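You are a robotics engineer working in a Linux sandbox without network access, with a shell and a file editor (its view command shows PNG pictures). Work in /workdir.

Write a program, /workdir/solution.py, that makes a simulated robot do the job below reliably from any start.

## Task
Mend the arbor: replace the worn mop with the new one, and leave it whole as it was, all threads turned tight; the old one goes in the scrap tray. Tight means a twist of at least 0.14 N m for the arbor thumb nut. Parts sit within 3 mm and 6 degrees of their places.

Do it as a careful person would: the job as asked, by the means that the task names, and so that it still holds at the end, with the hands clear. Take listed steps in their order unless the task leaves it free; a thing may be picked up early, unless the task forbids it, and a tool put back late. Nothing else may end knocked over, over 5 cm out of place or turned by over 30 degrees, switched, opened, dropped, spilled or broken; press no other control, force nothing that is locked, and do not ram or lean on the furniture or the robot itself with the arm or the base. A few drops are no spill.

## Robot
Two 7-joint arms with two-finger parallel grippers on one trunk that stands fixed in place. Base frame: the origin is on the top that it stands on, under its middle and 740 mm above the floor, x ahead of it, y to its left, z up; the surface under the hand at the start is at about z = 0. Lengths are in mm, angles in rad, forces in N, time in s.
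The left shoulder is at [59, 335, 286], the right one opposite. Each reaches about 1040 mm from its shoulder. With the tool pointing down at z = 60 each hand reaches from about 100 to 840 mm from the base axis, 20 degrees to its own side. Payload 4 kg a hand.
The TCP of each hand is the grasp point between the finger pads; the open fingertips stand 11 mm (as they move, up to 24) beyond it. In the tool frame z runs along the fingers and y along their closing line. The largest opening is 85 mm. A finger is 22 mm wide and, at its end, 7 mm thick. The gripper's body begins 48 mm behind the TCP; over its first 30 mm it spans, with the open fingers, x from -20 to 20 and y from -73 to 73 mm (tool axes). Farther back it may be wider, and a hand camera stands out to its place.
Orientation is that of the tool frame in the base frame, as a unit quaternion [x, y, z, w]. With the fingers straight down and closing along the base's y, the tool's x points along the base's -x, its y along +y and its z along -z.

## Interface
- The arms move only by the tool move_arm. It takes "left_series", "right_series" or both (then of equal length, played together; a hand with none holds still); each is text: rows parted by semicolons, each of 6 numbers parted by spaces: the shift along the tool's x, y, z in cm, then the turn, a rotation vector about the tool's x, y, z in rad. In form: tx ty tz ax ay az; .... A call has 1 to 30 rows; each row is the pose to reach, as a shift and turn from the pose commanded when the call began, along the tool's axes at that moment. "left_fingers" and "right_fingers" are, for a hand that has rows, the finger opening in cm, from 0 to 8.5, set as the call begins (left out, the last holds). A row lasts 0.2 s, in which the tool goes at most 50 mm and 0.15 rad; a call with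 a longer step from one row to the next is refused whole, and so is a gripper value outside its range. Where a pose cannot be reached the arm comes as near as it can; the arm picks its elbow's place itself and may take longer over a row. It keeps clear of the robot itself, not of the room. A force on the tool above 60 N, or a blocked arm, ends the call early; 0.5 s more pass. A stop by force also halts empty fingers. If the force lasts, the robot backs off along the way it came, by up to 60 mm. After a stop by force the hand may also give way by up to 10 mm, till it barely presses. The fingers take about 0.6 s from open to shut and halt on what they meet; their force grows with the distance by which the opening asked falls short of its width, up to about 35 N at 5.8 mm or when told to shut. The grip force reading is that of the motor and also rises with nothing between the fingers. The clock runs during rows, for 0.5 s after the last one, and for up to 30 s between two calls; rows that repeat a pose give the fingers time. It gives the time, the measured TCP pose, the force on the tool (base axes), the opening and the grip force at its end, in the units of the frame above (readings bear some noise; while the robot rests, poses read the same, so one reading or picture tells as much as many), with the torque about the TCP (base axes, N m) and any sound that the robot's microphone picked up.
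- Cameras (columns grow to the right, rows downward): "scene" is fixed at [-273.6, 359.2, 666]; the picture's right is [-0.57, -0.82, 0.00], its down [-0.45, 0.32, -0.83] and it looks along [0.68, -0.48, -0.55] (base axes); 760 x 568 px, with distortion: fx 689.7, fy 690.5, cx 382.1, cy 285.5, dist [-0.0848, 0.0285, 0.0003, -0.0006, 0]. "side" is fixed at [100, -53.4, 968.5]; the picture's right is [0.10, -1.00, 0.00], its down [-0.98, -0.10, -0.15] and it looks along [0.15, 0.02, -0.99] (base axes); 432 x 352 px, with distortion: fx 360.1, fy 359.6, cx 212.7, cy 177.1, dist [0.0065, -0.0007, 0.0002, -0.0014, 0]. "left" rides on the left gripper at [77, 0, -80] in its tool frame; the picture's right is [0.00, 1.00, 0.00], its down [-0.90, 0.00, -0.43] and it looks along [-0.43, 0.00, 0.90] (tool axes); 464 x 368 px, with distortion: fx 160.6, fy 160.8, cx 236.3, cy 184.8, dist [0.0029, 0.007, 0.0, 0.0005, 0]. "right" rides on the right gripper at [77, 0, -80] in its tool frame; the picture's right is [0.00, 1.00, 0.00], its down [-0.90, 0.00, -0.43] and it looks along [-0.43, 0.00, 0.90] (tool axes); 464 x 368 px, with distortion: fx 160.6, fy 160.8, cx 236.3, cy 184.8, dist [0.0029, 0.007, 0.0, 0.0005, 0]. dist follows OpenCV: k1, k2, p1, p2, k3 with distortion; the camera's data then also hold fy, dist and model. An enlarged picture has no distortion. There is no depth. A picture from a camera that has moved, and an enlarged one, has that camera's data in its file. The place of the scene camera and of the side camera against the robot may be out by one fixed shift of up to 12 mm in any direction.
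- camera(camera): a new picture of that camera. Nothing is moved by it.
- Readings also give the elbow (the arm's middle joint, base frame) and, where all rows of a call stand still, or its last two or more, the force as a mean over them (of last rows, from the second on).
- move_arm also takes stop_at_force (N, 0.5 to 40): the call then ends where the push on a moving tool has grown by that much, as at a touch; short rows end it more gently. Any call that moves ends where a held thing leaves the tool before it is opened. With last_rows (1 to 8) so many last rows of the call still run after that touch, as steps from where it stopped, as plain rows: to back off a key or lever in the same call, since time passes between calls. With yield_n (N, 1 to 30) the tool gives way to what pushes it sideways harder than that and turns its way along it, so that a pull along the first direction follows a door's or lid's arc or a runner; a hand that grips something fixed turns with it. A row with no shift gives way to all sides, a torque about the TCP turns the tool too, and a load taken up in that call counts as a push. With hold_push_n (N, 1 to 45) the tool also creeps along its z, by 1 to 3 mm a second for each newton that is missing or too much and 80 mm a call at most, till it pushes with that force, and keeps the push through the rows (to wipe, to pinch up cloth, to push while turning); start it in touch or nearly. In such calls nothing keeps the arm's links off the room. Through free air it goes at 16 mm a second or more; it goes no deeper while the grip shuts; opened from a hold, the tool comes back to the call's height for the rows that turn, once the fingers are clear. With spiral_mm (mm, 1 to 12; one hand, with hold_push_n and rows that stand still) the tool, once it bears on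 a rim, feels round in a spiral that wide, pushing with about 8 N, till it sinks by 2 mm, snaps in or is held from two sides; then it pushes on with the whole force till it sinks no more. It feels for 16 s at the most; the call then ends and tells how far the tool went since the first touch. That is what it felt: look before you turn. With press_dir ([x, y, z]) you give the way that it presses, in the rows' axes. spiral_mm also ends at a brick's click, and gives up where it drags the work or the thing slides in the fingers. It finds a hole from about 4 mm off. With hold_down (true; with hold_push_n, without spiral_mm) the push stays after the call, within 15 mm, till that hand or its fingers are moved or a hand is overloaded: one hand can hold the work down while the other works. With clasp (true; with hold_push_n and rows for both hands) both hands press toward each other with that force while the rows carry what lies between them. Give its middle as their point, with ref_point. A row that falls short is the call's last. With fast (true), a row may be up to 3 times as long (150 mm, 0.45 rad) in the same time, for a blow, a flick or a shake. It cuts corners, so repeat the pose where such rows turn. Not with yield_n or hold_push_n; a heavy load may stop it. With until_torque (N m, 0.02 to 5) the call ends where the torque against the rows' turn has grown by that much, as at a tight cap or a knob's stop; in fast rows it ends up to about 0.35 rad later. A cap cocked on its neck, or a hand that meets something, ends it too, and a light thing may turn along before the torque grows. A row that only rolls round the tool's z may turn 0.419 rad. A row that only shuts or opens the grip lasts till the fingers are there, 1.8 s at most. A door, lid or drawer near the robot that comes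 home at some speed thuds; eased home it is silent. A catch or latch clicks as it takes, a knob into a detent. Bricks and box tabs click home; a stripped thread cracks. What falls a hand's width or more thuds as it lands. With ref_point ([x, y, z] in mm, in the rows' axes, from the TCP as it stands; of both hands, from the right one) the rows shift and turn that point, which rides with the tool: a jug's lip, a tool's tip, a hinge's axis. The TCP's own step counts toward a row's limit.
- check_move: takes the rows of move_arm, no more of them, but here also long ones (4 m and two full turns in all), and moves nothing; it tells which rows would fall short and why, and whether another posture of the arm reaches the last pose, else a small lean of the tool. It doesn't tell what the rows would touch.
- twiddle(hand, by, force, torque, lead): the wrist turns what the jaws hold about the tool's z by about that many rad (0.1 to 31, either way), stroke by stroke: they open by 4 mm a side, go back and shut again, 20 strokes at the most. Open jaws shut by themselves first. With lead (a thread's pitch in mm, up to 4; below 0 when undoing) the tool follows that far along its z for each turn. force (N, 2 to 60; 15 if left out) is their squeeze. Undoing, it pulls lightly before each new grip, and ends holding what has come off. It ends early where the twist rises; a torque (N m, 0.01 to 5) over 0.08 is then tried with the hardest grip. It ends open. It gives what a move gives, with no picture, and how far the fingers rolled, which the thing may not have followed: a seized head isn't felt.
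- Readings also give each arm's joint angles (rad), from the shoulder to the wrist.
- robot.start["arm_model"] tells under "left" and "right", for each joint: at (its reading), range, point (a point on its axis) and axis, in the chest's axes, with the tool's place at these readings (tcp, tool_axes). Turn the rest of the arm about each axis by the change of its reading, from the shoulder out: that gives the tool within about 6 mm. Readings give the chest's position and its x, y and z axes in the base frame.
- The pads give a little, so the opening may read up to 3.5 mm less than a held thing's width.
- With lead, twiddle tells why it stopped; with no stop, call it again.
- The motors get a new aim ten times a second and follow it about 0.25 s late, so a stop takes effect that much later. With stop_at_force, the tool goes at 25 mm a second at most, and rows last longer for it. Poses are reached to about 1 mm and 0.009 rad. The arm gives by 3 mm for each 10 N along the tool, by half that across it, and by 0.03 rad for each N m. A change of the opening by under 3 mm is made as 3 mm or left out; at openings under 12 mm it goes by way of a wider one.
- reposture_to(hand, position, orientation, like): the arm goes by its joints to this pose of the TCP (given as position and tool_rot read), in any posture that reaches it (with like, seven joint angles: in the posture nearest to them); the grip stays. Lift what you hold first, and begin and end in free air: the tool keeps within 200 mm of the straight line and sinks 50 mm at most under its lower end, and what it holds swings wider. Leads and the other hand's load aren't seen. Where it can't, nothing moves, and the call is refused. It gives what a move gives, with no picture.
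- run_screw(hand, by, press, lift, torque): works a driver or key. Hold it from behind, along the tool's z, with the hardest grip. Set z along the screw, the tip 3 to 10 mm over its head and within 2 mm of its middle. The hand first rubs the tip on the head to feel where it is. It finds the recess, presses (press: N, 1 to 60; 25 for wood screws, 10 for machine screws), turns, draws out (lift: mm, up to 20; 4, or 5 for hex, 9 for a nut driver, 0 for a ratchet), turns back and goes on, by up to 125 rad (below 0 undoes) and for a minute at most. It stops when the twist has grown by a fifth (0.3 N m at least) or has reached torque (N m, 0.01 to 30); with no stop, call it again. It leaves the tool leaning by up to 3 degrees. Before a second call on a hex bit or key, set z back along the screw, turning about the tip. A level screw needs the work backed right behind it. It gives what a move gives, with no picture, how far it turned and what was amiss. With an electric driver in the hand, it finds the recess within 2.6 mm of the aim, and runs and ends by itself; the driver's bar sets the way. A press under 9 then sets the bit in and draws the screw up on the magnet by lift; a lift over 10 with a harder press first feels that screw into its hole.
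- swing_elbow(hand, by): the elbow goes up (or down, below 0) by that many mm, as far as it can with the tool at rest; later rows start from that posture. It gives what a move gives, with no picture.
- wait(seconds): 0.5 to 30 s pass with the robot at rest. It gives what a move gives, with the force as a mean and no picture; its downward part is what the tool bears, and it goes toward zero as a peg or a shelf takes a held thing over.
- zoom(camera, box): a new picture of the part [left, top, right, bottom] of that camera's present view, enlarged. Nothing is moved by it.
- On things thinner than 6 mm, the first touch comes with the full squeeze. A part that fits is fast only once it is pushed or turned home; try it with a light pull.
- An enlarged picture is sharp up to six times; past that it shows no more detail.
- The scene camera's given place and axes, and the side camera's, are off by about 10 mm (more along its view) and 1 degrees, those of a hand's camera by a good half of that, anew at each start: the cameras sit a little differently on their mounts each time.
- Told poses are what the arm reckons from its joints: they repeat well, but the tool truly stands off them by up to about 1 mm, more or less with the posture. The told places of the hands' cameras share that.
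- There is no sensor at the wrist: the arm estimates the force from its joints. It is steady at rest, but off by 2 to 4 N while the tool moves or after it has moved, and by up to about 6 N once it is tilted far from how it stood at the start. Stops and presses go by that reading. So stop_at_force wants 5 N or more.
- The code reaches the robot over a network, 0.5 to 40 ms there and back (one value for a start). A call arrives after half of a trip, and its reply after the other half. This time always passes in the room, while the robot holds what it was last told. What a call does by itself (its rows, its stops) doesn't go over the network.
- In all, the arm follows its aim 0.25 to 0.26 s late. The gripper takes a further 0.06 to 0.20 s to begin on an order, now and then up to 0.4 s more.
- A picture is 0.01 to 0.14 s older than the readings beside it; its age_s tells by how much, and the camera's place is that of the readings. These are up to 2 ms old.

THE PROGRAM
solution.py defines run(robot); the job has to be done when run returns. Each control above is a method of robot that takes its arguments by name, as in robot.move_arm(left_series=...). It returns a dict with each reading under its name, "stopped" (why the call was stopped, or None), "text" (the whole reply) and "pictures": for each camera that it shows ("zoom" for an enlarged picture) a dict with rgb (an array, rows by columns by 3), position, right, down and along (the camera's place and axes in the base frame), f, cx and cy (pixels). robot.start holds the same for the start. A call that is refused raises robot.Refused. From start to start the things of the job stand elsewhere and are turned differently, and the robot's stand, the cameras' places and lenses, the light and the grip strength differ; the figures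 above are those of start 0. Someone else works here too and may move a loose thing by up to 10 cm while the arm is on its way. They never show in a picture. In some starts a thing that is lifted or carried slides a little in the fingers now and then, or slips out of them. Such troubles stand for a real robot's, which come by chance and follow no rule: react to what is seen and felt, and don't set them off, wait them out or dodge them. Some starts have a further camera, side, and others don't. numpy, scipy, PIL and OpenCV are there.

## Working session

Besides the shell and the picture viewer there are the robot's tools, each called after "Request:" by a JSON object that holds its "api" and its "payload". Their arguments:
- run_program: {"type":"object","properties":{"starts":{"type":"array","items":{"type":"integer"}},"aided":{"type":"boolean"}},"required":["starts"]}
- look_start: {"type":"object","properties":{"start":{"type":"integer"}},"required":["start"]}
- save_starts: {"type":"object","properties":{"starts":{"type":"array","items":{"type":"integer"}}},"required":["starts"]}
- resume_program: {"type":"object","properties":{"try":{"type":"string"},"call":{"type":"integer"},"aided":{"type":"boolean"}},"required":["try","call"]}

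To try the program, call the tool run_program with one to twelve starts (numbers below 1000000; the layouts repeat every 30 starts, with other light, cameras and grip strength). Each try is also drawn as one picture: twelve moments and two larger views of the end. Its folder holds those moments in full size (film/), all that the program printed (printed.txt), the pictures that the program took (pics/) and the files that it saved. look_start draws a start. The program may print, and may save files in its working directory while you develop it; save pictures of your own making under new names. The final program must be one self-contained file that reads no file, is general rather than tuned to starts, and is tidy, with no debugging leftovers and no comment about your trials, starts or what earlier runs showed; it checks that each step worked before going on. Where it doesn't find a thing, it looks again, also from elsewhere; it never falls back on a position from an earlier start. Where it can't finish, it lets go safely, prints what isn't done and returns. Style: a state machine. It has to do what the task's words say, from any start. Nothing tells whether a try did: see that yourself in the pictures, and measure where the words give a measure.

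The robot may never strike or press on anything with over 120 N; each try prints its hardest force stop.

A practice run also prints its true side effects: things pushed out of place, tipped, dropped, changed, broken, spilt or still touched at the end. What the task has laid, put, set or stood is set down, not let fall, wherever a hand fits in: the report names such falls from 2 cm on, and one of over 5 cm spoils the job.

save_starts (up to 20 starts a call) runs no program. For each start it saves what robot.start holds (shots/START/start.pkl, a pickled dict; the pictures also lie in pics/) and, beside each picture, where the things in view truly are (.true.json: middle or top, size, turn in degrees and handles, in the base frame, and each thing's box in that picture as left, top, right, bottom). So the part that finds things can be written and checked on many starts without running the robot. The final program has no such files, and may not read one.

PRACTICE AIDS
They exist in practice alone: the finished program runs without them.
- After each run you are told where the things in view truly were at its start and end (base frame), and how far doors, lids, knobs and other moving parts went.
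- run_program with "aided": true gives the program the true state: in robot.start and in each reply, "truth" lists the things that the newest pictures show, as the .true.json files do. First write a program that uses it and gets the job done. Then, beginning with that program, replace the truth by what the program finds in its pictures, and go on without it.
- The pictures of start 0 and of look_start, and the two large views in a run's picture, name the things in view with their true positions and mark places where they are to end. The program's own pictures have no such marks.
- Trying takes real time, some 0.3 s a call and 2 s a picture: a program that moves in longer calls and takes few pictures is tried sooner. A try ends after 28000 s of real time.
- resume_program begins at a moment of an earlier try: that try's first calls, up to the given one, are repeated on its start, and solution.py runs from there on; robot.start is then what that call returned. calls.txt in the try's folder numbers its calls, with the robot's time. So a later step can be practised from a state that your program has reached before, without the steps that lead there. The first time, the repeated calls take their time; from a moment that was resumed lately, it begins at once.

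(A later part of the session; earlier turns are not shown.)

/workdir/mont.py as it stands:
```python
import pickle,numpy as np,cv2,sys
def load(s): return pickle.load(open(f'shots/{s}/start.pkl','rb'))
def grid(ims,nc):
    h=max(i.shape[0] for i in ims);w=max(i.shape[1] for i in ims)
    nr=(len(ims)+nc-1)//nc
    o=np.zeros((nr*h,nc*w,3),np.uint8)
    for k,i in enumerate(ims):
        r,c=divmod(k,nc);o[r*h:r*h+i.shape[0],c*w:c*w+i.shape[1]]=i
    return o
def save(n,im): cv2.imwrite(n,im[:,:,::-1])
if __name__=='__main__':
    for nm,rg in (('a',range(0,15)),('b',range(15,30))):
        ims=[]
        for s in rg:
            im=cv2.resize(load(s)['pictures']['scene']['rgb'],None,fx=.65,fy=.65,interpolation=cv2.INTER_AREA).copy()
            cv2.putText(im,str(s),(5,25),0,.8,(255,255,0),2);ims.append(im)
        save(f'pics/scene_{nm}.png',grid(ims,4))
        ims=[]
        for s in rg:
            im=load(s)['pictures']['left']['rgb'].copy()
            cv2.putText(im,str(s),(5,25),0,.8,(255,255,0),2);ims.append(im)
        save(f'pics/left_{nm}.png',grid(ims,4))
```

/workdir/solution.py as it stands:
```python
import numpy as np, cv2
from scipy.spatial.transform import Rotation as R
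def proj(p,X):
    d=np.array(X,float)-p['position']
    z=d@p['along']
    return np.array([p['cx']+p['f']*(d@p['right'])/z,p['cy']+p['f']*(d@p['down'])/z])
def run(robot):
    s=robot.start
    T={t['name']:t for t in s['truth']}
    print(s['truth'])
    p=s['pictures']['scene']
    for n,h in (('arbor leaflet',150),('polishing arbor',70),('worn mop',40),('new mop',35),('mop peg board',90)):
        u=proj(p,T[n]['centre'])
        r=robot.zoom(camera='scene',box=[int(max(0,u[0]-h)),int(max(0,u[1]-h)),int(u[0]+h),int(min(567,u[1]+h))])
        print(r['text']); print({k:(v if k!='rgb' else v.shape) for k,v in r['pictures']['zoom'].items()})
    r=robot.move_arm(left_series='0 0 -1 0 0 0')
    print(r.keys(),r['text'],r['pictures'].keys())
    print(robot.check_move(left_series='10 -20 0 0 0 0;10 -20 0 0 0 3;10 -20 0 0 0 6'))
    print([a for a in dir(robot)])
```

```bash
cd /workdir; ls -R runs/003_start9; cut -c1-700 runs/003_start9/printed.txt; cat runs/003_start9/calls.txt
```

```text
runs/003_start9:
calls.txt
film
film.png
pics
printed.txt
solution.py

runs/003_start9/film:
00_0s.png
01_0s.png
02_0s.png
03_0s.png
04_0s.png
05_0s.png
06_1s.png
07_1s.png
08_1s.png
09_1s.png
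10_1s.png
11_1s.png

runs/003_start9/pics:
000_left.json
000_left.png
000_right.json
000_right.png
000_scene.json
000_scene.png
000_side.json
000_side.png
001_zoom.json
001_zoom.png
002_zoom.json
002_zoom.png
003_zoom.json
003_zoom.png
004_zoom.json
004_zoom.png
005_zoom.json
005_zoom.png
[{'name': 'polishing arbor', 'centre': [228.0, -32.0, 70.0], 'size': [110.0, 110.0, 140.0], 'yaw': -105.0, 'tilt': 0, 'foot_top_z': [0.0, 140.0]}, {'name': 'felt wheel', 'centre': [228.0, -32.0, 72.0], 'size': [50.0, 50.0, 12.0], 'yaw': -105.0, 'tilt': 0, 'foot_top_z': [66.0, 78.0]}, {'name': 'new mop', 'centre': [340.0, 169.0, 13.0], 'size': [56.0, 56.0, 14.0], 'yaw': -73.0, 'tilt': 12, 'foot_top_z': [-2.0, 27.0]}, {'name': 'arbor flange', 'centre': [228.0, -32.0, 108.0], 'size': [32.0, 32.0, 8.0], 'yaw': -105.0, 'tilt': 0, 'foot_top_z': [104.0, 112.0]}, {'name': 'arbor collar', 'centre': [228.0, -32.0, 120.0], 'size': [20.0, 20.0, 16.0], 'yaw': -105.0, 'tilt': 0, 'foot_top_z': [112.0, 128.
1.86 times; it has an f, cx and cy of its own
{'position': array([-316.3,  339.2,  569.4]), 'right': array([-0.6215, -0.7834,  0.    ]), 'down': array([-0.3589,  0.2847, -0.8889]), 'along': array([ 0.6963, -0.5525, -0.4581]), 'f': 1281.3, 'cx': 700.4, 'cy': 315.7, 'age_s': 0.032, 'rgb': (568, 760, 3)}
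4.02 times; it has an f, cx and cy of its own
{'position': array([-316.3,  339.2,  569.4]), 'right': array([-0.6215, -0.7834,  0.    ]), 'down': array([-0.3589,  0.2847, -0.8889]), 'along': array([ 0.6963, -0.5525, -0.4581]), 'f': 2774.7, 'cx': 546.6, 'cy': -203.3, 'age_s': 0.019, 'rgb': (568, 760, 3)}
7.06 times; it has an f, cx and cy of its own
{'position': array([-316.3,  339.2,  569.4]), 'right': array([-0.6215, -0.7834,  0.    ]), 'down': array([-0.3589,  0.2847, -0.8889]), 'along': array([ 0.6963, -0.5525, -0.4581]), 'f': 4872.3, 'cx': 671.4, 'cy': -434.5, 'age_s': 0.029, 'rgb': (568, 760, 3)}
7.82 times; it has an f, cx and cy of its own
{'position': array([-316.3,  339.2,  569.4]), 'right': array([-0.6215, -0.7834,  0.    ]), 'down': array([-0.3589,  0.2847, -0.8889]), 'along': array([ 0.6963, -0.5525, -0.4581]), 'f': 5396.9, 'cx': 2247.9, 'cy': -1140.8, 'age_s': 0.025, 'rgb': (568, 760, 3)}
4.03 times; it has an f, cx and cy of its own
{'position': array([-316.3,  339.2,  569.4]), 'right': array([-0.6215, -0.7834,  0.    ]), 'down': array([-0.3589,  0.2847, -0.8889]), 'along': array([ 0.6963, -0.5525, -0.4581]), 'f': 2778.9, 'cx': 1353.0, 'cy': -625.2, 'age_s': 0.045, 'rgb': (568, 760, 3)}
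dict_keys(['stopped', 'text', 'time', 'left_position', 'left_tool_rot', 'left_wrist_force', 'left_moment', 'left_finger_gap', 'left_finger_force', 'left_joint angles', 'left_elbow', 'right_position', 'right_tool_rot', 'right_wrist_force', 'right_moment', 'right_finger_gap', 'right_finger_force', 'right_joint angles', 'right_elbow', "left joints allow a turn about the tool's z of", 'chest position', 'chest axes', 'truth', 'pictures']) time: 1.4
left_position: [369.2, 72.4, 381.8]
left_tool_rot: [-0.001, 1.0, 0.001, 0.0]
left_wrist_force: [1.4, -0.5, -1.2]
left_moment: [0.04, 0.44, -0.1]
left_finger_gap: 85.1
left_finger_force: 0.1
left_joint angles: [0.597, 0.216, -0.126, 1.375, 0.028, 1.553, 2.419]
left_elbow: [137.2, 284.0, 697.0]
right_position: [380.2, -260.0, 389.5]
right_tool_rot: [0.001, 1.0, 0.0, 0.0]
right_wrist_force: [0.1, -0.3, 0.2]
right_moment: [0.03, 0.04, -0.03]
right_finger_gap: 85.1
right_finger_force: 0.1
right_joint angles: [2.126, -0.501, 1.281, 1.588, 0.48, 1.693, 2.321]
right_elbow: [172.1, -491.8, 657.9]
left joints allow a turn about the tool's z of: [0.698, -5.585]
chest position: [-0.1, -0.2, 285.8]
chest axes: [[1.0, 0.0, 0.0], [0.0, 1.0, 0.0], [0.0, 0.0, 1.0]] dict_keys([])
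{'stopped': None, 'text': 'left hand would fall short: row 2, 3 (row 2: joint 6, 7 at its end (1 is at the shoulder); short by 1.0 mm and 1.274 rad; another posture of the arm reaches the last pose)', 'left hand would fall short': 'row 2, 3 (row 2: joint 6, 7 at its end (1 is at the shoulder); short by 1.0 mm and 1.274 rad; another posture of the arm reaches the last pose)', 'truth': [{'name': 'polishing arbor', 'centre': [228.0, -32.0, 70.0], 'size': [110.0, 110.0, 140.0], 'yaw': -105.0, 'tilt': 0, 'foot_top_z': [0.0, 140.0]}, {'name': 'felt wheel', 'centre': [228.0, -32.0, 72.0], 'size': [50.0, 50.0, 12.0], 'yaw': -105.0, 'tilt': 0, 'foot_top_z': [66.0, 78.0]}, {'name': 'new mop', 'centre'
['Refused', '__class__', '__delattr__', '__dict__', '__dir__', '__doc__', '__eq__', '__firstlineno__', '__format__', '__ge__', '__getattr__', '__getattribute__', '__getstate__', '__gt__', '__hash__', '__init__', '__init_subclass__', '__le__', '__lt__', '__module__', '__ne__', '__new__', '__reduce__', '__reduce_ex__', '__repr__', '__setattr__', '__sizeof__', '__static_attributes__', '__str__', '__subclasshook__', '__weakref__', '_answer', '_n', 'start']
1 0.1 s zoom
2 0.1 s zoom
3 0.1 s zoom
4 0.1 s zoom
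5 0.1 s zoom
6 1.4 s move_arm
7 1.4 s check_move
```

View /workdir/runs/003_start9/pics/001_zoom.png

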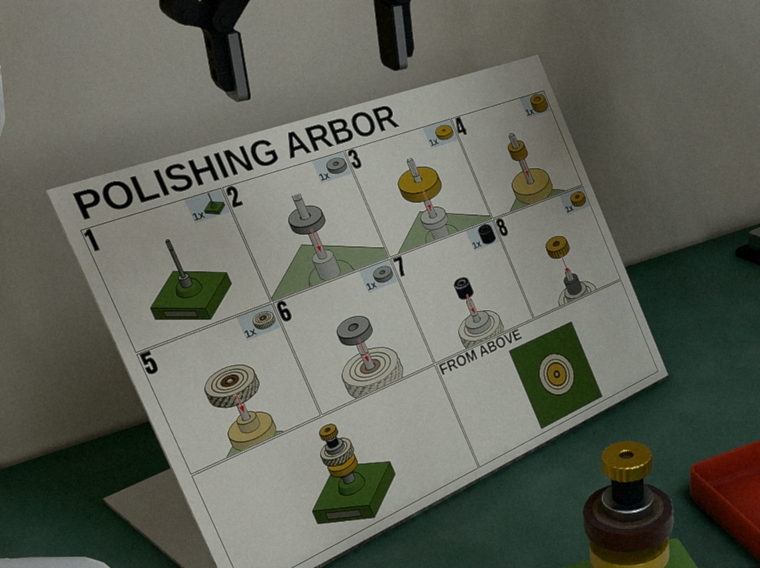

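View /workdir/runs/003_start9/pics/002_zoom.png

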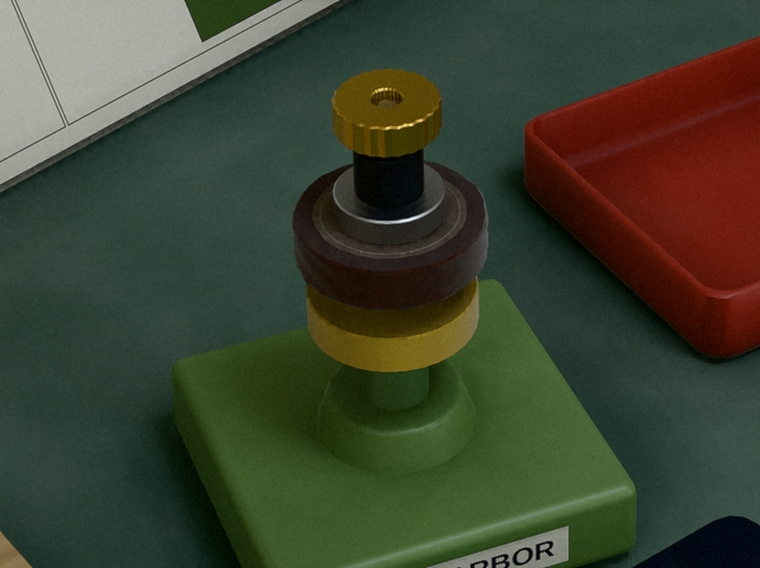

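View /workdir/runs/003_start9/pics/005_zoom.png

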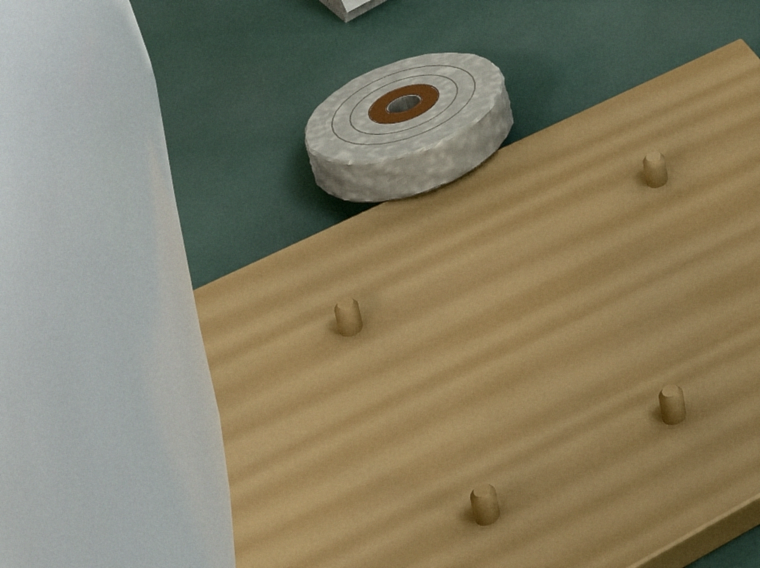

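```bash
cd /workdir; cat > explib.py <<'E'
import numpy as np, cv2, pickle, math
from scipy.spatial.transform import Rotation as R
np.set_printoptions(precision=2,suppress=True,linewidth=200)
DOWN=np.diag([-1.,1,-1])
def down(yaw): return R.from_euler('z',yaw,degrees=True).as_matrix()@DOWN
def proj(p,X):
    d=np.array(X,float)-p['position']
    z=d@p['along']
    return np.array([p['cx']+p['f']*(d@p['right'])/z,p['cy']+p['f']*(d@p['down'])/z])
class B:
    def __init__(s,robot):
        s.r=robot; s.last=robot.start; s.log=[]
    def pose(s,h='left'):
        return np.array(s.last[h+'_position']),R.from_quat(s.last[h+'_tool_rot']).as_matrix()
    def call(s,name,quiet=False,**k):
        r=getattr(s.r,name)(**k)
        if 'left_position' in r:
            s.last=r
            if not quiet:
                extra=[l for l in r['text'].split('\n') if not l.startswith(('time','left_','right_','chest','left joints','right joints'))]
                p,M=s.pose()
                print(name,{a:b for a,b in k.items() if 'series' not in a},'t',r['time'],p,'rot',R.from_matrix(M@DOWN.T).as_rotvec(degrees=True),'F',r['left_wrist_force'],'M',r['left_moment'],'gap',r['left_finger_gap'],r['left_finger_force'],'j7',r['left_joint angles'][6],'|',r['stopped'],extra)
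        return r
    def goto(s,P,M=None,h='left',step=45,hold=0,fingers=None,**k):
        p0,M0=s.pose(h)
        if M is None: M=M0
        d=M0.T@(np.array(P,float)-p0); w=R.from_matrix(M0.T@M).as_rotvec()
        n=max(1,math.ceil(np.linalg.norm(d)/step),math.ceil(np.linalg.norm(w)/0.14))
        if n+hold>30:
            s.goto((p0+P)/2,M0@R.from_rotvec(w/2).as_matrix(),h,step,0,fingers,**k)
            return s.goto(P,M,h,step,hold,None,**k)
        rows=[np.r_[d/10,w]*min(i+1,n)/n for i in range(n+hold)]
        k[h+'_series']=';'.join(' '.join('%.4f'%v for v in r) for r in rows)
        if fingers is not None: k[h+'_fingers']=fingers/10
        return s.call('move_arm',**k)
    def grip(s,mm,h='left'):
        return s.call('move_arm',**{h+'_series':'0 0 0 0 0 0',h+'_fingers':mm/10})
    def pic(s,tag,cam='left',X=None,half=None):
        if X is None:
            r=s.r.camera(camera=cam); p=r['pictures'][cam]
        else:
            c=s.campose(cam)
            u=proj(c,X); z=(np.array(X)-c['position'])@c['along']; hp=half*c['f']/z
            H,W=c['rgb'].shape[:2]
            box=[int(max(0,u[0]-hp*W/H)),int(max(0,u[1]-hp)),int(min(W,u[0]+hp*W/H)),int(min(H,u[1]+hp))]
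            r=s.r.zoom(camera=cam,box=box); p=r['pictures']['zoom']
        s.log.append(dict(tag=tag,pic=p,pose=s.pose(),last={a:b for a,b in s.last.items() if a not in('pictures','arm_model')},truth=r.get('truth')))
        return r
    def campose(s,cam):
        if cam not in('left','right'): return s.r.start['pictures'][cam]
        c=dict(s.c0[cam]); p,M=s.pose(cam)
        c['position']=p+M@c['position']
        for a in('right','down','along'): c[a]=M@c[a]
        return c
    def init(s):
        s.c0={}
        for cam in('left','right'):
            pics=s.r.start['pictures']
            c=dict(pics[cam] if cam in pics else s.r.camera(camera=cam)['pictures'][cam]); p,M=s.pose(cam)
            c['position']=M.T@(c['position']-p)
            for a in('right','down','along'): c[a]=M.T@c[a]
            s.c0[cam]=c
        print(s.c0['left']['position'],s.c0['left']['along'],s.c0['left']['right'])
    def dump(s): pickle.dump(s.log,open('log.pkl','wb'))
E
cat explib.py > solution.py; cat >> solution.py <<'E'
def run(robot):
    b=B(robot); b.init()
    T={t['name']:t for t in robot.start['truth']}
    A=np.array(T['arbor thumb nut']['centre']); A[2]=0
    b.goto([330,-480,400],h='right')
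    for yaw,z in ((0,260),(0,190),(90,190),(180,190),(90,175)):
        b.goto(A+[0,0,z],down(yaw))
        b.goto(A+[0,0,z],down(yaw))
        b.pic('full'); b.pic('nut',X=A+[0,0,140],half=30)
    b.grip(45)
    b.goto(A+[0,0,155],down(90))
    b.goto(A+[0,0,155],down(90))
    b.pic('full')
    b.pic('scene',cam='scene',X=A+[0,0,130],half=60)
    b.grip(0)
    b.pic('scene',cam='scene',X=A+[0,0,130],half=60)
    for i in range(4):
        r=b.call('twiddle',hand='left',by=-12,force=25,lead=-1.25)
        r2=b.pic('scene',cam='scene',X=A+[0,0,130],half=60)
        print([(t['name'],t['centre'],t['yaw']) for t in r2['truth'] if 'arbor' in t['name']])
        if r['left_finger_gap']<32: break
    b.dump()
E
```

```text
(no output)
```

Request:
{"api": "run_program", "payload": {"starts": [9], "aided": true}}

```text
start 9: the program ran to its end; ended at 302 s after 36 calls; force stops 0; side effects: none; picture: runs/004_start9/film.png
truly, at the start (base frame, mm): polishing arbor middle [228.0, -32.0, 70.0], turned -105.0 degrees; felt wheel middle [228.0, -32.0, 72.0], turned -105.0 degrees; new mop middle [340.0, 169.0, 13.0], turned -73.0 degrees; arbor flange middle [228.0, -32.0, 108.0], turned -105.0 degrees; arbor collar middle [228.0, -32.0, 120.0], turned -105.0 degrees; arbor thumb nut middle [228.0, -32.0, 136.0], turned -105.0 degrees; worn mop middle [228.0, -32.0, 97.0], turned -105.0 degrees; scrap top [264.0, -214.0, 4.0], turned -96.0 degrees; arbor leaflet middle [538.0, -28.0, 133.0], turned -80.0 degrees; scrap tray middle [264.0, -214.0, 14.0], turned -96.0 degrees; mop peg board middle [240.0, 210.0, 10.0], turned -90.0 degrees
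truly, at the end (base frame, mm): polishing arbor middle [228.0, -32.0, 70.0], turned -105.0 degrees; felt wheel middle [228.0, -32.0, 72.0], turned -105.0 degrees; new mop middle [340.0, 169.0, 13.0], turned -73.0 degrees; arbor flange middle [228.0, -32.0, 108.0], turned -105.0 degrees; arbor collar middle [228.0, -32.0, 120.0], turned -105.0 degrees; arbor thumb nut middle [228.0, -32.0, 143.0], turned -58.0 degrees; worn mop middle [228.0, -32.0, 97.0], turned -105.0 degrees; scrap top [264.0, -214.0, 4.0], turned -96.0 degrees; scrap tray middle [264.0, -214.0, 14.0], turned -96.0 degrees; mop peg board middle [240.0, 210.0, 10.0], turned -90.0 degrees; arbor leaflet middle [538.0, -28.0, 133.0], turned -80.0 degrees
 0.485 | None []
move_arm {} t 19.9 [228.  -31.4 154.6] rot [ 0.25 -0.25 90.32] F [1.8, 0.3, 0.5] M [-0.14, 0.46, 0.1] gap 45.3 0.1 j7 0.468 | None []
move_arm {} t 20.6 [228.1 -31.5 154.8] rot [ 0.13  0.38 89.84] F [0.5, -0.2, 0.5] M [-0.01, 0.16, -0.05] gap 45.3 0.0 j7 0.487 | None []
move_arm {'left_fingers': 0.0} t 21.7 [228.6 -32.1 155. ] rot [-0.38  0.25 89.84] F [0.7, -0.7, 1.3] M [0.13, 0.28, 0.06] gap 28.8 40.2 j7 0.483 | None []
twiddle {'hand': 'left', 'by': -12, 'force': 25, 'lead': -1.25} t 88.3 [228.4 -31.2 157.2] rot [   1.26   -0.   -123.53] F [0.6, 0.4, -0.3] M [0.03, 0.1, -0.17] gap 43.9 0.0 j7 -1.932 | None ['fingers rolled: -12.008', 'strokes: 6']
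[('polishing arbor', [228.0, -32.0, 70.0], -105.0), ('arbor flange', [228.0, -32.0, 108.0], -105.0), ('arbor collar', [228.0, -32.0, 120.0], -105.0), ('arbor thumb nut', [228.0, -32.0, 138.0], -139.0), ('arbor leaflet', [538.0, -28.0, 133.0], -80.0)]
twiddle {'hand': 'left', 'by': -12, 'force': 25, 'lead': -1.25} t 159.6 [228.5 -31.8 159.6] rot [   1.44    1.76 -156.08] F [1.5, 0.1, 1.1] M [0.04, 0.37, 0.06] gap 43.9 0.2 j7 -1.438 | None ['fingers rolled: -12.008', 'strokes: 5']
[('polishing arbor', [228.0, -32.0, 70.0], -105.0), ('arbor flange', [228.0, -32.0, 108.0], -105.0), ('arbor collar', [228.0, -32.0, 120.0], -105.0), ('arbor thumb nut', [228.0, -32.0, 141.0], -171.0), ('arbor leaflet', [538.0, -28.0, 133.0], -80.0)]
twiddle {'hand': 'left', 'by': -12, 'force': 25, 'lead': -1.25} t 222.4 [228.  -31.6 162.3] rot [  1.53  -0.24 -45.54] F [1.1, -0.5, -0.4] M [0.08, 0.25, -0.09] gap 44.4 0.0 j7 -3.068 | None ['fingers rolled: -11.345', 'strokes: 5']
[('polishing arbor', [228.0, -32.0, 70.0], -105.0), ('arbor flange', [228.0, -32.0, 108.0], -105.0), ('arbor collar', [228.0, -32.0, 120.0], -105.0), ('arbor thumb nut', [228.0, -32.0, 143.0], 119.0), ('arbor leaflet', [538.0, -28.0, 133.0], -80.0)]
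twiddle {'hand': 'left', 'by': -12, 'force': 25, 'lead': -1.25} t 301.7 [227.2 -32.1 164.1] rot [   2.26    1.78 -159.  ] F [2.6, 0.0, 0.2] M [-0.07, 0.49, 0.05] gap 44.4 0.1 j7 -1.466 | it turns too hard, or the strokes slip, at about 0.57 N m ['fingers rolled: -7.662', 'strokes: 8', 'stopped: it turns too hard, or the strokes slip, at about 0.57 N m']
[('polishing arbor', [228.0, -32.0, 70.0], -105.0), ('arbor flange', [228.0, -32.0, 108.0], -105.0), ('arbor collar', [228.0, -32.0, 120.0], -105.0), ('arbor thumb nut', [228.0, -32.0, 143.0], -58.0), ('arbor leaflet', [538.0, -28.0, 133.0], -80.0)]
```

```bash
cd /workdir; cut -c1-330 runs/004_start9/printed.txt; ls runs/004_start9 runs/004_start9/pics; cat runs/004_start9/calls.txt | tr '\n' ';'
```

```text
[ 76.2    0.41 -81.2 ] [-0.43 -0.    0.9 ] [-0.  1.  0.]
move_arm {} t 1.8 [369.4  72.1 371.1] rot [0.11 0.   0.11] F [0.2, 0.3, 0.1] M [-0.05, 0.11, 0.1] gap 85.1 0.1 j7 2.421 | None []
move_arm {} t 4.0 [229.  -32.3 261.4] rot [0.   0.   0.11] F [1.0, 0.7, 0.7] M [-0.1, 0.22, -0.17] gap 85.1 0.1 j7 1.923 | None []
move_arm {} t 5.5 [227.4 -31.9 259.6] rot [0.   0.   0.11] F [0.2, 0.2, 0.4] M [0.0, 0.1, 0.08] gap 85.1 0.0 j7 1.918 | None []
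move_arm {} t 6.4 [227.1 -32.2 189.3] rot [ 0.11  0.   -0.46] F [1.8, -0.5, 1.1] M [0.09, 0.36, 0.07] gap 85.1 0.0 j7 1.888 | None []
move_arm {} t 7.1 [228.8 -32.  190.3] rot [ 0.   -0.11  0.11] F [1.3, -1.2, 0.3] M [-0.19, 0.16, 0.12] gap 85.1 0.2 j7 1.885 | None []
move_arm {} t 10.0 [227.6 -32.  189.8] rot [ 0.    0.   90.16] F [2.1, -0.7, -0.5] M [0.08, 0.37, -0.01] gap 85.1 0.1 j7 0.473 | None []
move_arm {} t 10.7 [227.6 -32.  189.8] rot [ 0.    0.   90.08] F [2.1, -0.6, -0.6] M [0.08, 0.37, 0.01] gap 85.1 0.0 j7 0.475 | None []
move_arm {} t 13.6 [228.6 -31.7 189.6] rot [  -0.54   -0.54 -179.88] F [-0.5, 0.4, -1.0] M [0.13, 0.15, 0.01] gap 85.1 0.1 j7 -0.935 | None []
move_arm {} t 14.3 [228.3 -31.7 190.9] rot [   0.18    0.18 -180.  ] F [0.6, -0.6, -0.7] M [0.15, 0.24, -0.1] gap 85.1 0.1 j7 -0.948 | None []
move_arm {} t 17.4 [227.3 -32.7 174.3] rot [-0.25 -0.25 89.84] F [0.2, 1.4, 0.1] M [-0.09, 0.08, -0.04] gap 85.1 0.1 j7 0.466 | None []
move_arm {} t 18.1 [228.1 -31.9 175.8] rot [ 0.13  0.25 89.84] F [0.8, 0.3, -0.4] M [-0.07, 0.29, 0.02] gap 85.1 0.2 j7 0.485 | None []
move_arm {'left_fingers': 4.5} t 19.2 [228.3 -31.9 175.8] rot [ 0.13  0.25 89.84] F [1.5, -0.1, -0.4] M [0.0, 0.4, -0.04] gap 45.3 0.0 j7 0.485 | None []
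move_arm {} t 19.9 [228.  -31.4 154.6] rot [ 0.25 -0.25 90.32] F [1.8, 0.3, 0.5] M [-0.14, 0.46, 0.1] gap 45.3 0.1 j7 0.468 | None []
move_arm {} t 20.6 [228.1 -31.5 154.8] rot [ 0.13  0.38 89.84] F [0.5, -0.2, 0.5] M [-0.01, 0.16, -0.05] gap 45.3 0.0 j7 0.487 | None []
move_arm {'left_fingers': 0.0} t 21.7 [228.6 -32.1 155. ] rot [-0.38  0.25 89.84] F [0.7, -0.7, 1.3] M [0.13, 0.28, 0.06] gap 28.8 40.2 j7 0.483 | None []
twiddle {'hand': 'left', 'by': -12, 'force': 25, 'lead': -1.25} t 88.3 [228.4 -31.2 157.2] rot [   1.26   -0.   -123.53] F [0.6, 0.4, -0.3] M [0.03, 0.1, -0.17] gap 43.9 0.0 j7 -1.932 | None ['fingers rolled: -12.008', 'strokes: 6']
[('polishing arbor', [228.0, -32.0, 70.0], -105.0), ('arbor flange', [228.0, -32.0, 108.0], -105.0), ('arbor collar', [228.0, -32.0, 120.0], -105.0), ('arbor thumb nut', [228.0, -32.0, 138.0], -139.0), ('arbor leaflet', [538.0, -28.0, 133.0], -80.0)]
twiddle {'hand': 'left', 'by': -12, 'force': 25, 'lead': -1.25} t 159.6 [228.5 -31.8 159.6] rot [   1.44    1.76 -156.08] F [1.5, 0.1, 1.1] M [0.04, 0.37, 0.06] gap 43.9 0.2 j7 -1.438 | None ['fingers rolled: -12.008', 'strokes: 5']
[('polishing arbor', [228.0, -32.0, 70.0], -105.0), ('arbor flange', [228.0, -32.0, 108.0], -105.0), ('arbor collar', [228.0, -32.0, 120.0], -105.0), ('arbor thumb nut', [228.0, -32.0, 141.0], -171.0), ('arbor leaflet', [538.0, -28.0, 133.0], -80.0)]
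twiddle {'hand': 'left', 'by': -12, 'force': 25, 'lead': -1.25} t 222.4 [228.  -31.6 162.3] rot [  1.53  -0.24 -45.54] F [1.1, -0.5, -0.4] M [0.08, 0.25, -0.09] gap 44.4 0.0 j7 -3.068 | None ['fingers rolled: -11.345', 'strokes: 5']
[('polishing arbor', [228.0, -32.0, 70.0], -105.0), ('arbor flange', [228.0, -32.0, 108.0], -105.0), ('arbor collar', [228.0, -32.0, 120.0], -105.0), ('arbor thumb nut', [228.0, -32.0, 143.0], 119.0), ('arbor leaflet', [538.0, -28.0, 133.0], -80.0)]
twiddle {'hand': 'left', 'by': -12, 'force': 25, 'lead': -1.25} t 301.7 [227.2 -32.1 164.1] rot [   2.26    1.78 -159.  ] F [2.6, 0.0, 0.2] M [-0.07, 0.49, 0.05] gap 44.4 0.1 j7 -1.466 | it turns too hard, or the strokes slip, at about 0.57 N m ['fingers rolled: -7.662', 'strokes: 8', 'stopped: it turns too hard, or the strokes 
[('polishing arbor', [228.0, -32.0, 70.0], -105.0), ('arbor flange', [228.0, -32.0, 108.0], -105.0), ('arbor collar', [228.0, -32.0, 120.0], -105.0), ('arbor thumb nut', [228.0, -32.0, 143.0], -58.0), ('arbor leaflet', [538.0, -28.0, 133.0], -80.0)]
runs/004_start9:
calls.txt
film
film.png
log.pkl
pics
printed.txt
solution.py

runs/004_start9/pics:
000_left.json
000_left.png
000_right.json
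000_right.png
000_scene.json
000_scene.png
000_side.json
000_side.png
005_left.json
005_left.png
006_zoom.json
006_zoom.png
009_left.json
009_left.png
010_zoom.json
010_zoom.png
014_left.json
014_left.png
015_zoom.json
015_zoom.png
018_left.json
018_left.png
019_zoom.json
019_zoom.png
023_left.json
023_left.png
024_zoom.json
024_zoom.png
028_left.json
028_left.png
029_zoom.json
029_zoom.png
031_zoom.json
031_zoom.png
034_zoom.json
034_zoom.png
037_zoom.json
037_zoom.png
040_zoom.json
040_zoom.png
043_zoom.json
043_zoom.png
1 1.8 s move_arm;2 4.0 s move_arm;3 5.5 s move_arm;4 5.5 s camera;5 5.5 s zoom;6 6.4 s move_arm;7 7.1 s move_arm;8 7.1 s camera;9 7.1 s zoom;10 10.0 s move_arm;11 10.7 s move_arm;12 10.7 s camera;13 10.7 s zoom;14 13.6 s move_arm;15 14.3 s move_arm;16 14.3 s camera;17 14.4 s zoom;18 17.4 s move_arm;19 18.1 s move_arm;20 18.1 s camera;21 18.1 s zoom;22 19.2 s move_arm;23 19.9 s move_arm;24 20.6 s move_arm;25 20.6 s camera;26 20.6 s zoom;27 21.7 s move_arm;28 21.8 s zoom;29 88.3 s twiddle;30 88.3 s zoom;31 159.6 s twiddle;32 159.6 s zoom;33 222.4 s twiddle;34 222.4 s zoom;35 301.7 s twiddle;36 301.7 s zoom;
```

```bash
cd /workdir; cat > showlog.py <<'E'
import pickle,sys,cv2,numpy as np
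from mont import grid,save
L=pickle.load(open(sys.argv[1]+'/log.pkl','rb'))
idx=eval(sys.argv[2]) if len(sys.argv)>2 else range(len(L))
W=int(sys.argv[3]) if len(sys.argv)>3 else 464
ims=[]
for i in idx:
    if i>=len(L): break
    im=L[i]['pic']['rgb']; im=cv2.resize(im,(W,int(W*im.shape[0]/im.shape[1])),interpolation=cv2.INTER_AREA).copy()
    cv2.putText(im,f"{i} {L[i]['tag']}",(5,20),0,.6,(255,255,0),2); ims.append(im)
save('pics/log.png',grid(ims,max(1,1900//W)))
E
python3 showlog.py runs/004_start9
```

```text
(no output)
```

View /workdir/pics/log.png

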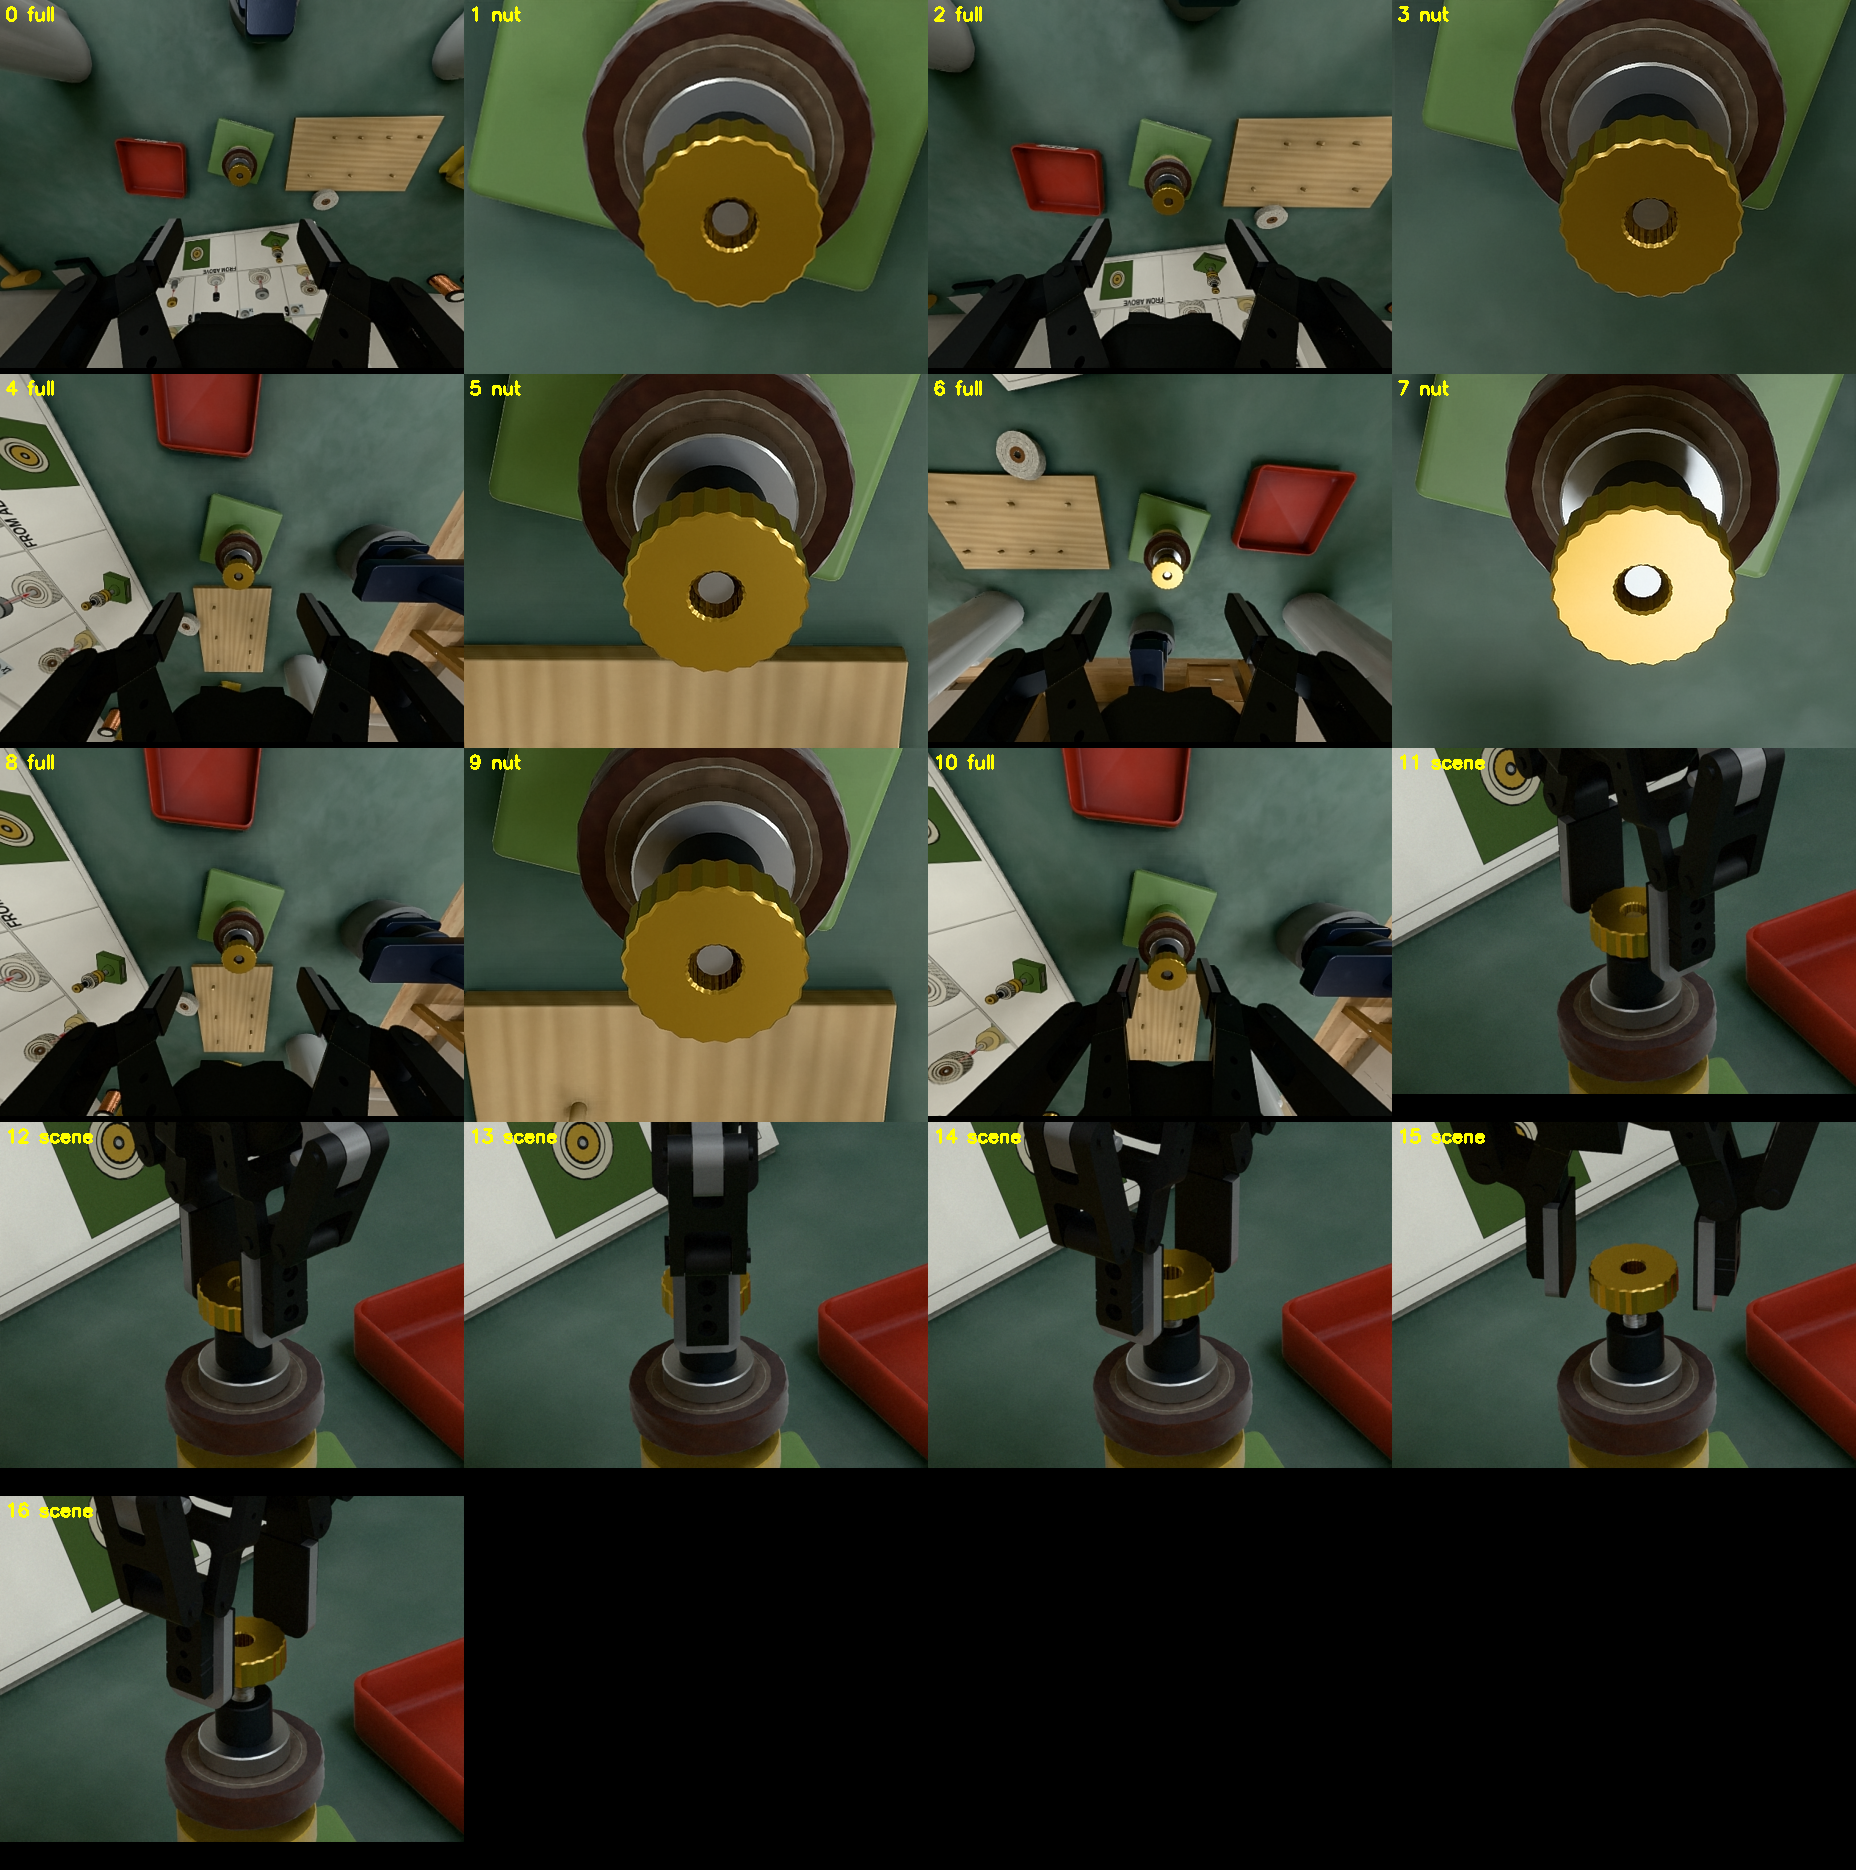

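```bash
cd /workdir; cat explib.py > solution.py; cat >> solution.py <<'E'
def tr(b,r,names=('nut','collar','flange','mop','polishing')):
    print('   TRUTH',[(t['name'],t['centre'],t['yaw'],t['tilt']) for t in r['truth'] if any(n in t['name'] for n in names) and 'board' not in t['name']])
def run(robot):
    b=B(robot); b.call('wait',seconds=0.5); b.init()
    b.scene=robot.camera(camera='scene')['pictures']['scene']
    b.campose0=b.campose
    b.campose=lambda c: b.scene if c=='scene' else b.campose0(c)
    A=np.array([228.,-32,0])
    b.goto(A+[0,0,162],down(-45))
    b.goto(A+[0,0,162],down(-135))
    b.goto(A+[0,0,162],down(135))
    b.goto(A+[0,0,162],down(90))
    b.goto(A+[0,0,162],down(90))
    b.grip(0)
    b.call('wait',seconds=0.5)
    tr(b,b.pic('scene',cam='scene',X=A+[0,0,130],half=40))
    b.goto(A+[0,0,166],step=1,hold=3)
    tr(b,b.pic('scene',cam='scene',X=A+[0,0,130],half=40))
    if abs(b.last['left_wrist_force'][2])>6:
        b.goto(A+[0,0,164.5],down(200),hold=3)
        tr(b,b.pic('scene',cam='scene',X=A+[0,0,130],half=40))
    b.goto(A+[0,0,190],step=1,hold=3,stop_at_force=15)
    tr(b,b.pic('scene',cam='scene',X=A+[0,0,130],half=40))
    b.pic('full'); b.pic('z',X=A+[0,0,155],half=35)
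    b.dump()
E
```

```text
(no output)
```

Request:
{"api": "resume_program", "payload": {"try": "runs/004_start9", "call": 34, "aided": true}}

```text
start 9: the program ran to its end; ended at 247 s after 21 calls; force stops 0; side effects: none; picture: runs/005_start9/film.png
truly, at the start (base frame, mm): polishing arbor middle [228.0, -32.0, 70.0], turned -105.0 degrees; felt wheel middle [228.0, -32.0, 72.0], turned -105.0 degrees; new mop middle [340.0, 169.0, 13.0], turned -73.0 degrees; arbor flange middle [228.0, -32.0, 108.0], turned -105.0 degrees; arbor collar middle [228.0, -32.0, 120.0], turned -105.0 degrees; arbor thumb nut middle [228.0, -32.0, 136.0], turned -105.0 degrees; worn mop middle [228.0, -32.0, 97.0], turned -105.0 degrees; scrap top [264.0, -214.0, 4.0], turned -96.0 degrees; arbor leaflet middle [538.0, -28.0, 133.0], turned -80.0 degrees; scrap tray middle [264.0, -214.0, 14.0], turned -96.0 degrees; mop peg board middle [240.0, 210.0, 10.0], turned -90.0 degrees
truly, at the end (base frame, mm): polishing arbor middle [224.0, -34.0, 70.0], turned -109.0 degrees; felt wheel middle [224.0, -34.0, 72.0], turned -109.0 degrees; new mop middle [340.0, 169.0, 13.0], turned -73.0 degrees; arbor flange middle [224.0, -34.0, 108.0], turned -109.0 degrees; arbor collar middle [224.0, -34.0, 120.0], turned -109.0 degrees; arbor thumb nut middle [224.0, -34.0, 143.0], turned -146.0 degrees; worn mop middle [224.0, -34.0, 97.0], turned -109.0 degrees; scrap top [264.0, -214.0, 4.0], turned -96.0 degrees; scrap tray middle [264.0, -214.0, 14.0], turned -96.0 degrees; mop peg board middle [240.0, 210.0, 10.0], turned -90.0 degrees; arbor leaflet middle [538.0, -28.0, 133.0], turned -80.0 degrees
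.4 [227.7 -32.3 162.2] rot [-0.13  0.   90.  ] F [1.1, 1.1, -0.7] M [-0.03, 0.27, -0.05] gap 44.4 0.0 j7 0.375 | None []
move_arm {'left_fingers': 0.0} t 233.5 [228.7 -31.4 162.1] rot [-0.13  0.   90.49] F [2.6, 0.1, -1.4] M [-0.1, 0.09, 0.09] gap 29.9 39.7 j7 0.372 | None []
wait {'seconds': 0.5} t 234.5 [228.7 -31.4 162.1] rot [-0.13  0.   90.32] F [3.1, 0.1, -1.3] M [-0.11, 0.07, 0.11] gap 29.9 40.1 j7 0.37 | None []
   TRUTH [('polishing arbor', [228.0, -32.0, 70.0], -105.0, 0), ('new mop', [340.0, 169.0, 13.0], -73.0, 12), ('arbor flange', [228.0, -32.0, 108.0], -105.0, 0), ('arbor collar', [228.0, -32.0, 120.0], -105.0, 0), ('arbor thumb nut', [228.0, -32.0, 143.0], 119.0, 0), ('worn mop', [228.0, -32.0, 97.0], -105.0, 0)]
move_arm {} t 236.6 [228.7 -31.5 162.1] rot [-0.13 -0.13 90.49] F [5.8, -1.4, -8.1] M [-0.15, 0.07, 0.1] gap 29.9 40.1 j7 0.368 | None []
   TRUTH [('polishing arbor', [228.0, -32.0, 70.0], -105.0, 0), ('new mop', [340.0, 169.0, 13.0], -73.0, 12), ('arbor flange', [228.0, -32.0, 108.0], -105.0, 0), ('arbor collar', [228.0, -32.0, 120.0], -105.0, 0), ('arbor thumb nut', [228.0, -32.0, 143.0], 119.0, 0), ('worn mop', [228.0, -32.0, 97.0], -105.0, 0)]
move_arm {} t 240.5 [228.2 -31.5 162.9] rot [   0.49    0.16 -160.19] F [6.9, -1.5, -10.0] M [0.04, 0.22, -0.07] gap 29.9 39.6 j7 -1.299 | None []
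   TRUTH [('polishing arbor', [228.0, -32.0, 70.0], -105.0, 0), ('new mop', [340.0, 169.0, 13.0], -73.0, 12), ('arbor flange', [228.0, -32.0, 108.0], -105.0, 0), ('arbor collar', [228.0, -32.0, 120.0], -105.0, 0), ('arbor thumb nut', [228.0, -32.0, 143.0], -132.0, 0), ('worn mop', [228.0, -32.0, 97.0], -105.0, 0)]
move_arm {'stop_at_force': 15} t 243.8 [227.2 -32.8 181.4] rot [  -0.16   -0.16 -160.3 ] F [1.3, 0.7, 0.1] M [-0.09, 0.23, 0.12] gap 0.0 32.3 j7 -1.311 | stopped in row 14 (left hand): the held thing left the tool; the commanded pose is now the measured one ['stopped in row 14 (left hand): the held thing left the tool; the commanded pose is now the measured one']
move_arm {'stop_at_force': 15} t 246.7 [227.8 -32.5 190.3] rot [   0.33    0.33 -160.19] F [2.0, 0.4, -0.9] M [-0.01, 0.56, 0.07] gap 0.0 32.4 j7 -1.326 | None []
   TRUTH [('polishing arbor', [224.0, -34.0, 70.0], -109.0, 0), ('new mop', [340.0, 169.0, 13.0], -73.0, 12), ('arbor flange', [224.0, -34.0, 108.0], -109.0, 0), ('arbor collar', [224.0, -34.0, 120.0], -109.0, 0), ('arbor thumb nut', [224.0, -34.0, 143.0], -146.0, 0), ('worn mop', [224.0, -34.0, 97.0], -109.0, 0)]
```

```bash
cd /workdir; cut -c1-260 runs/005_start9/printed.txt | head -9; python3 showlog.py runs/005_start9 "range(6)" 620
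```

```text
wait {'seconds': 0.5} t 223.4 [227.9 -31.5 162.5] rot [  1.53  -0.24 -45.54] F [1.1, -0.5, -0.3] M [0.08, 0.23, -0.1] gap 44.4 0.0 j7 -3.068 | None []
[ 76.73   0.78 -80.52] [-0.43 -0.    0.9 ] [-0.  1.  0.]
move_arm {} t 224.2 [228.1 -32.1 161.5] rot [  0.12   0.12 -44.92] F [2.0, -0.4, -0.2] M [-0.1, 0.6, 0.19] gap 44.4 0.0 j7 -3.019 | None []
move_arm {} t 227.1 [228.  -31.9 162.5] rot [   0.15    0.15 -135.23] F [2.6, 1.2, 0.8] M [-0.03, 0.52, 0.12] gap 44.4 0.0 j7 -1.665 | None []
move_arm {} t 230.0 [228.2 -32.3 161.9] rot [  0.     0.15 135.08] F [2.0, -1.2, 0.9] M [-0.12, 0.18, 0.1] gap 44.4 0.0 j7 -0.302 | None []
move_arm {} t 231.7 [227.7 -32.3 162.1] rot [-0.13  0.   89.84] F [1.0, 1.0, -0.7] M [-0.01, 0.26, -0.08] gap 44.4 0.1 j7 0.379 | None []
move_arm {} t 232.4 [227.7 -32.3 162.2] rot [-0.13  0.   90.  ] F [1.1, 1.1, -0.7] M [-0.03, 0.27, -0.05] gap 44.4 0.0 j7 0.375 | None []
move_arm {'left_fingers': 0.0} t 233.5 [228.7 -31.4 162.1] rot [-0.13  0.   90.49] F [2.6, 0.1, -1.4] M [-0.1, 0.09, 0.09] gap 29.9 39.7 j7 0.372 | None []
wait {'seconds': 0.5} t 234.5 [228.7 -31.4 162.1] rot [-0.13  0.   90.32] F [3.1, 0.1, -1.3] M [-0.11, 0.07, 0.11] gap 29.9 40.1 j7 0.37 | None []
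```

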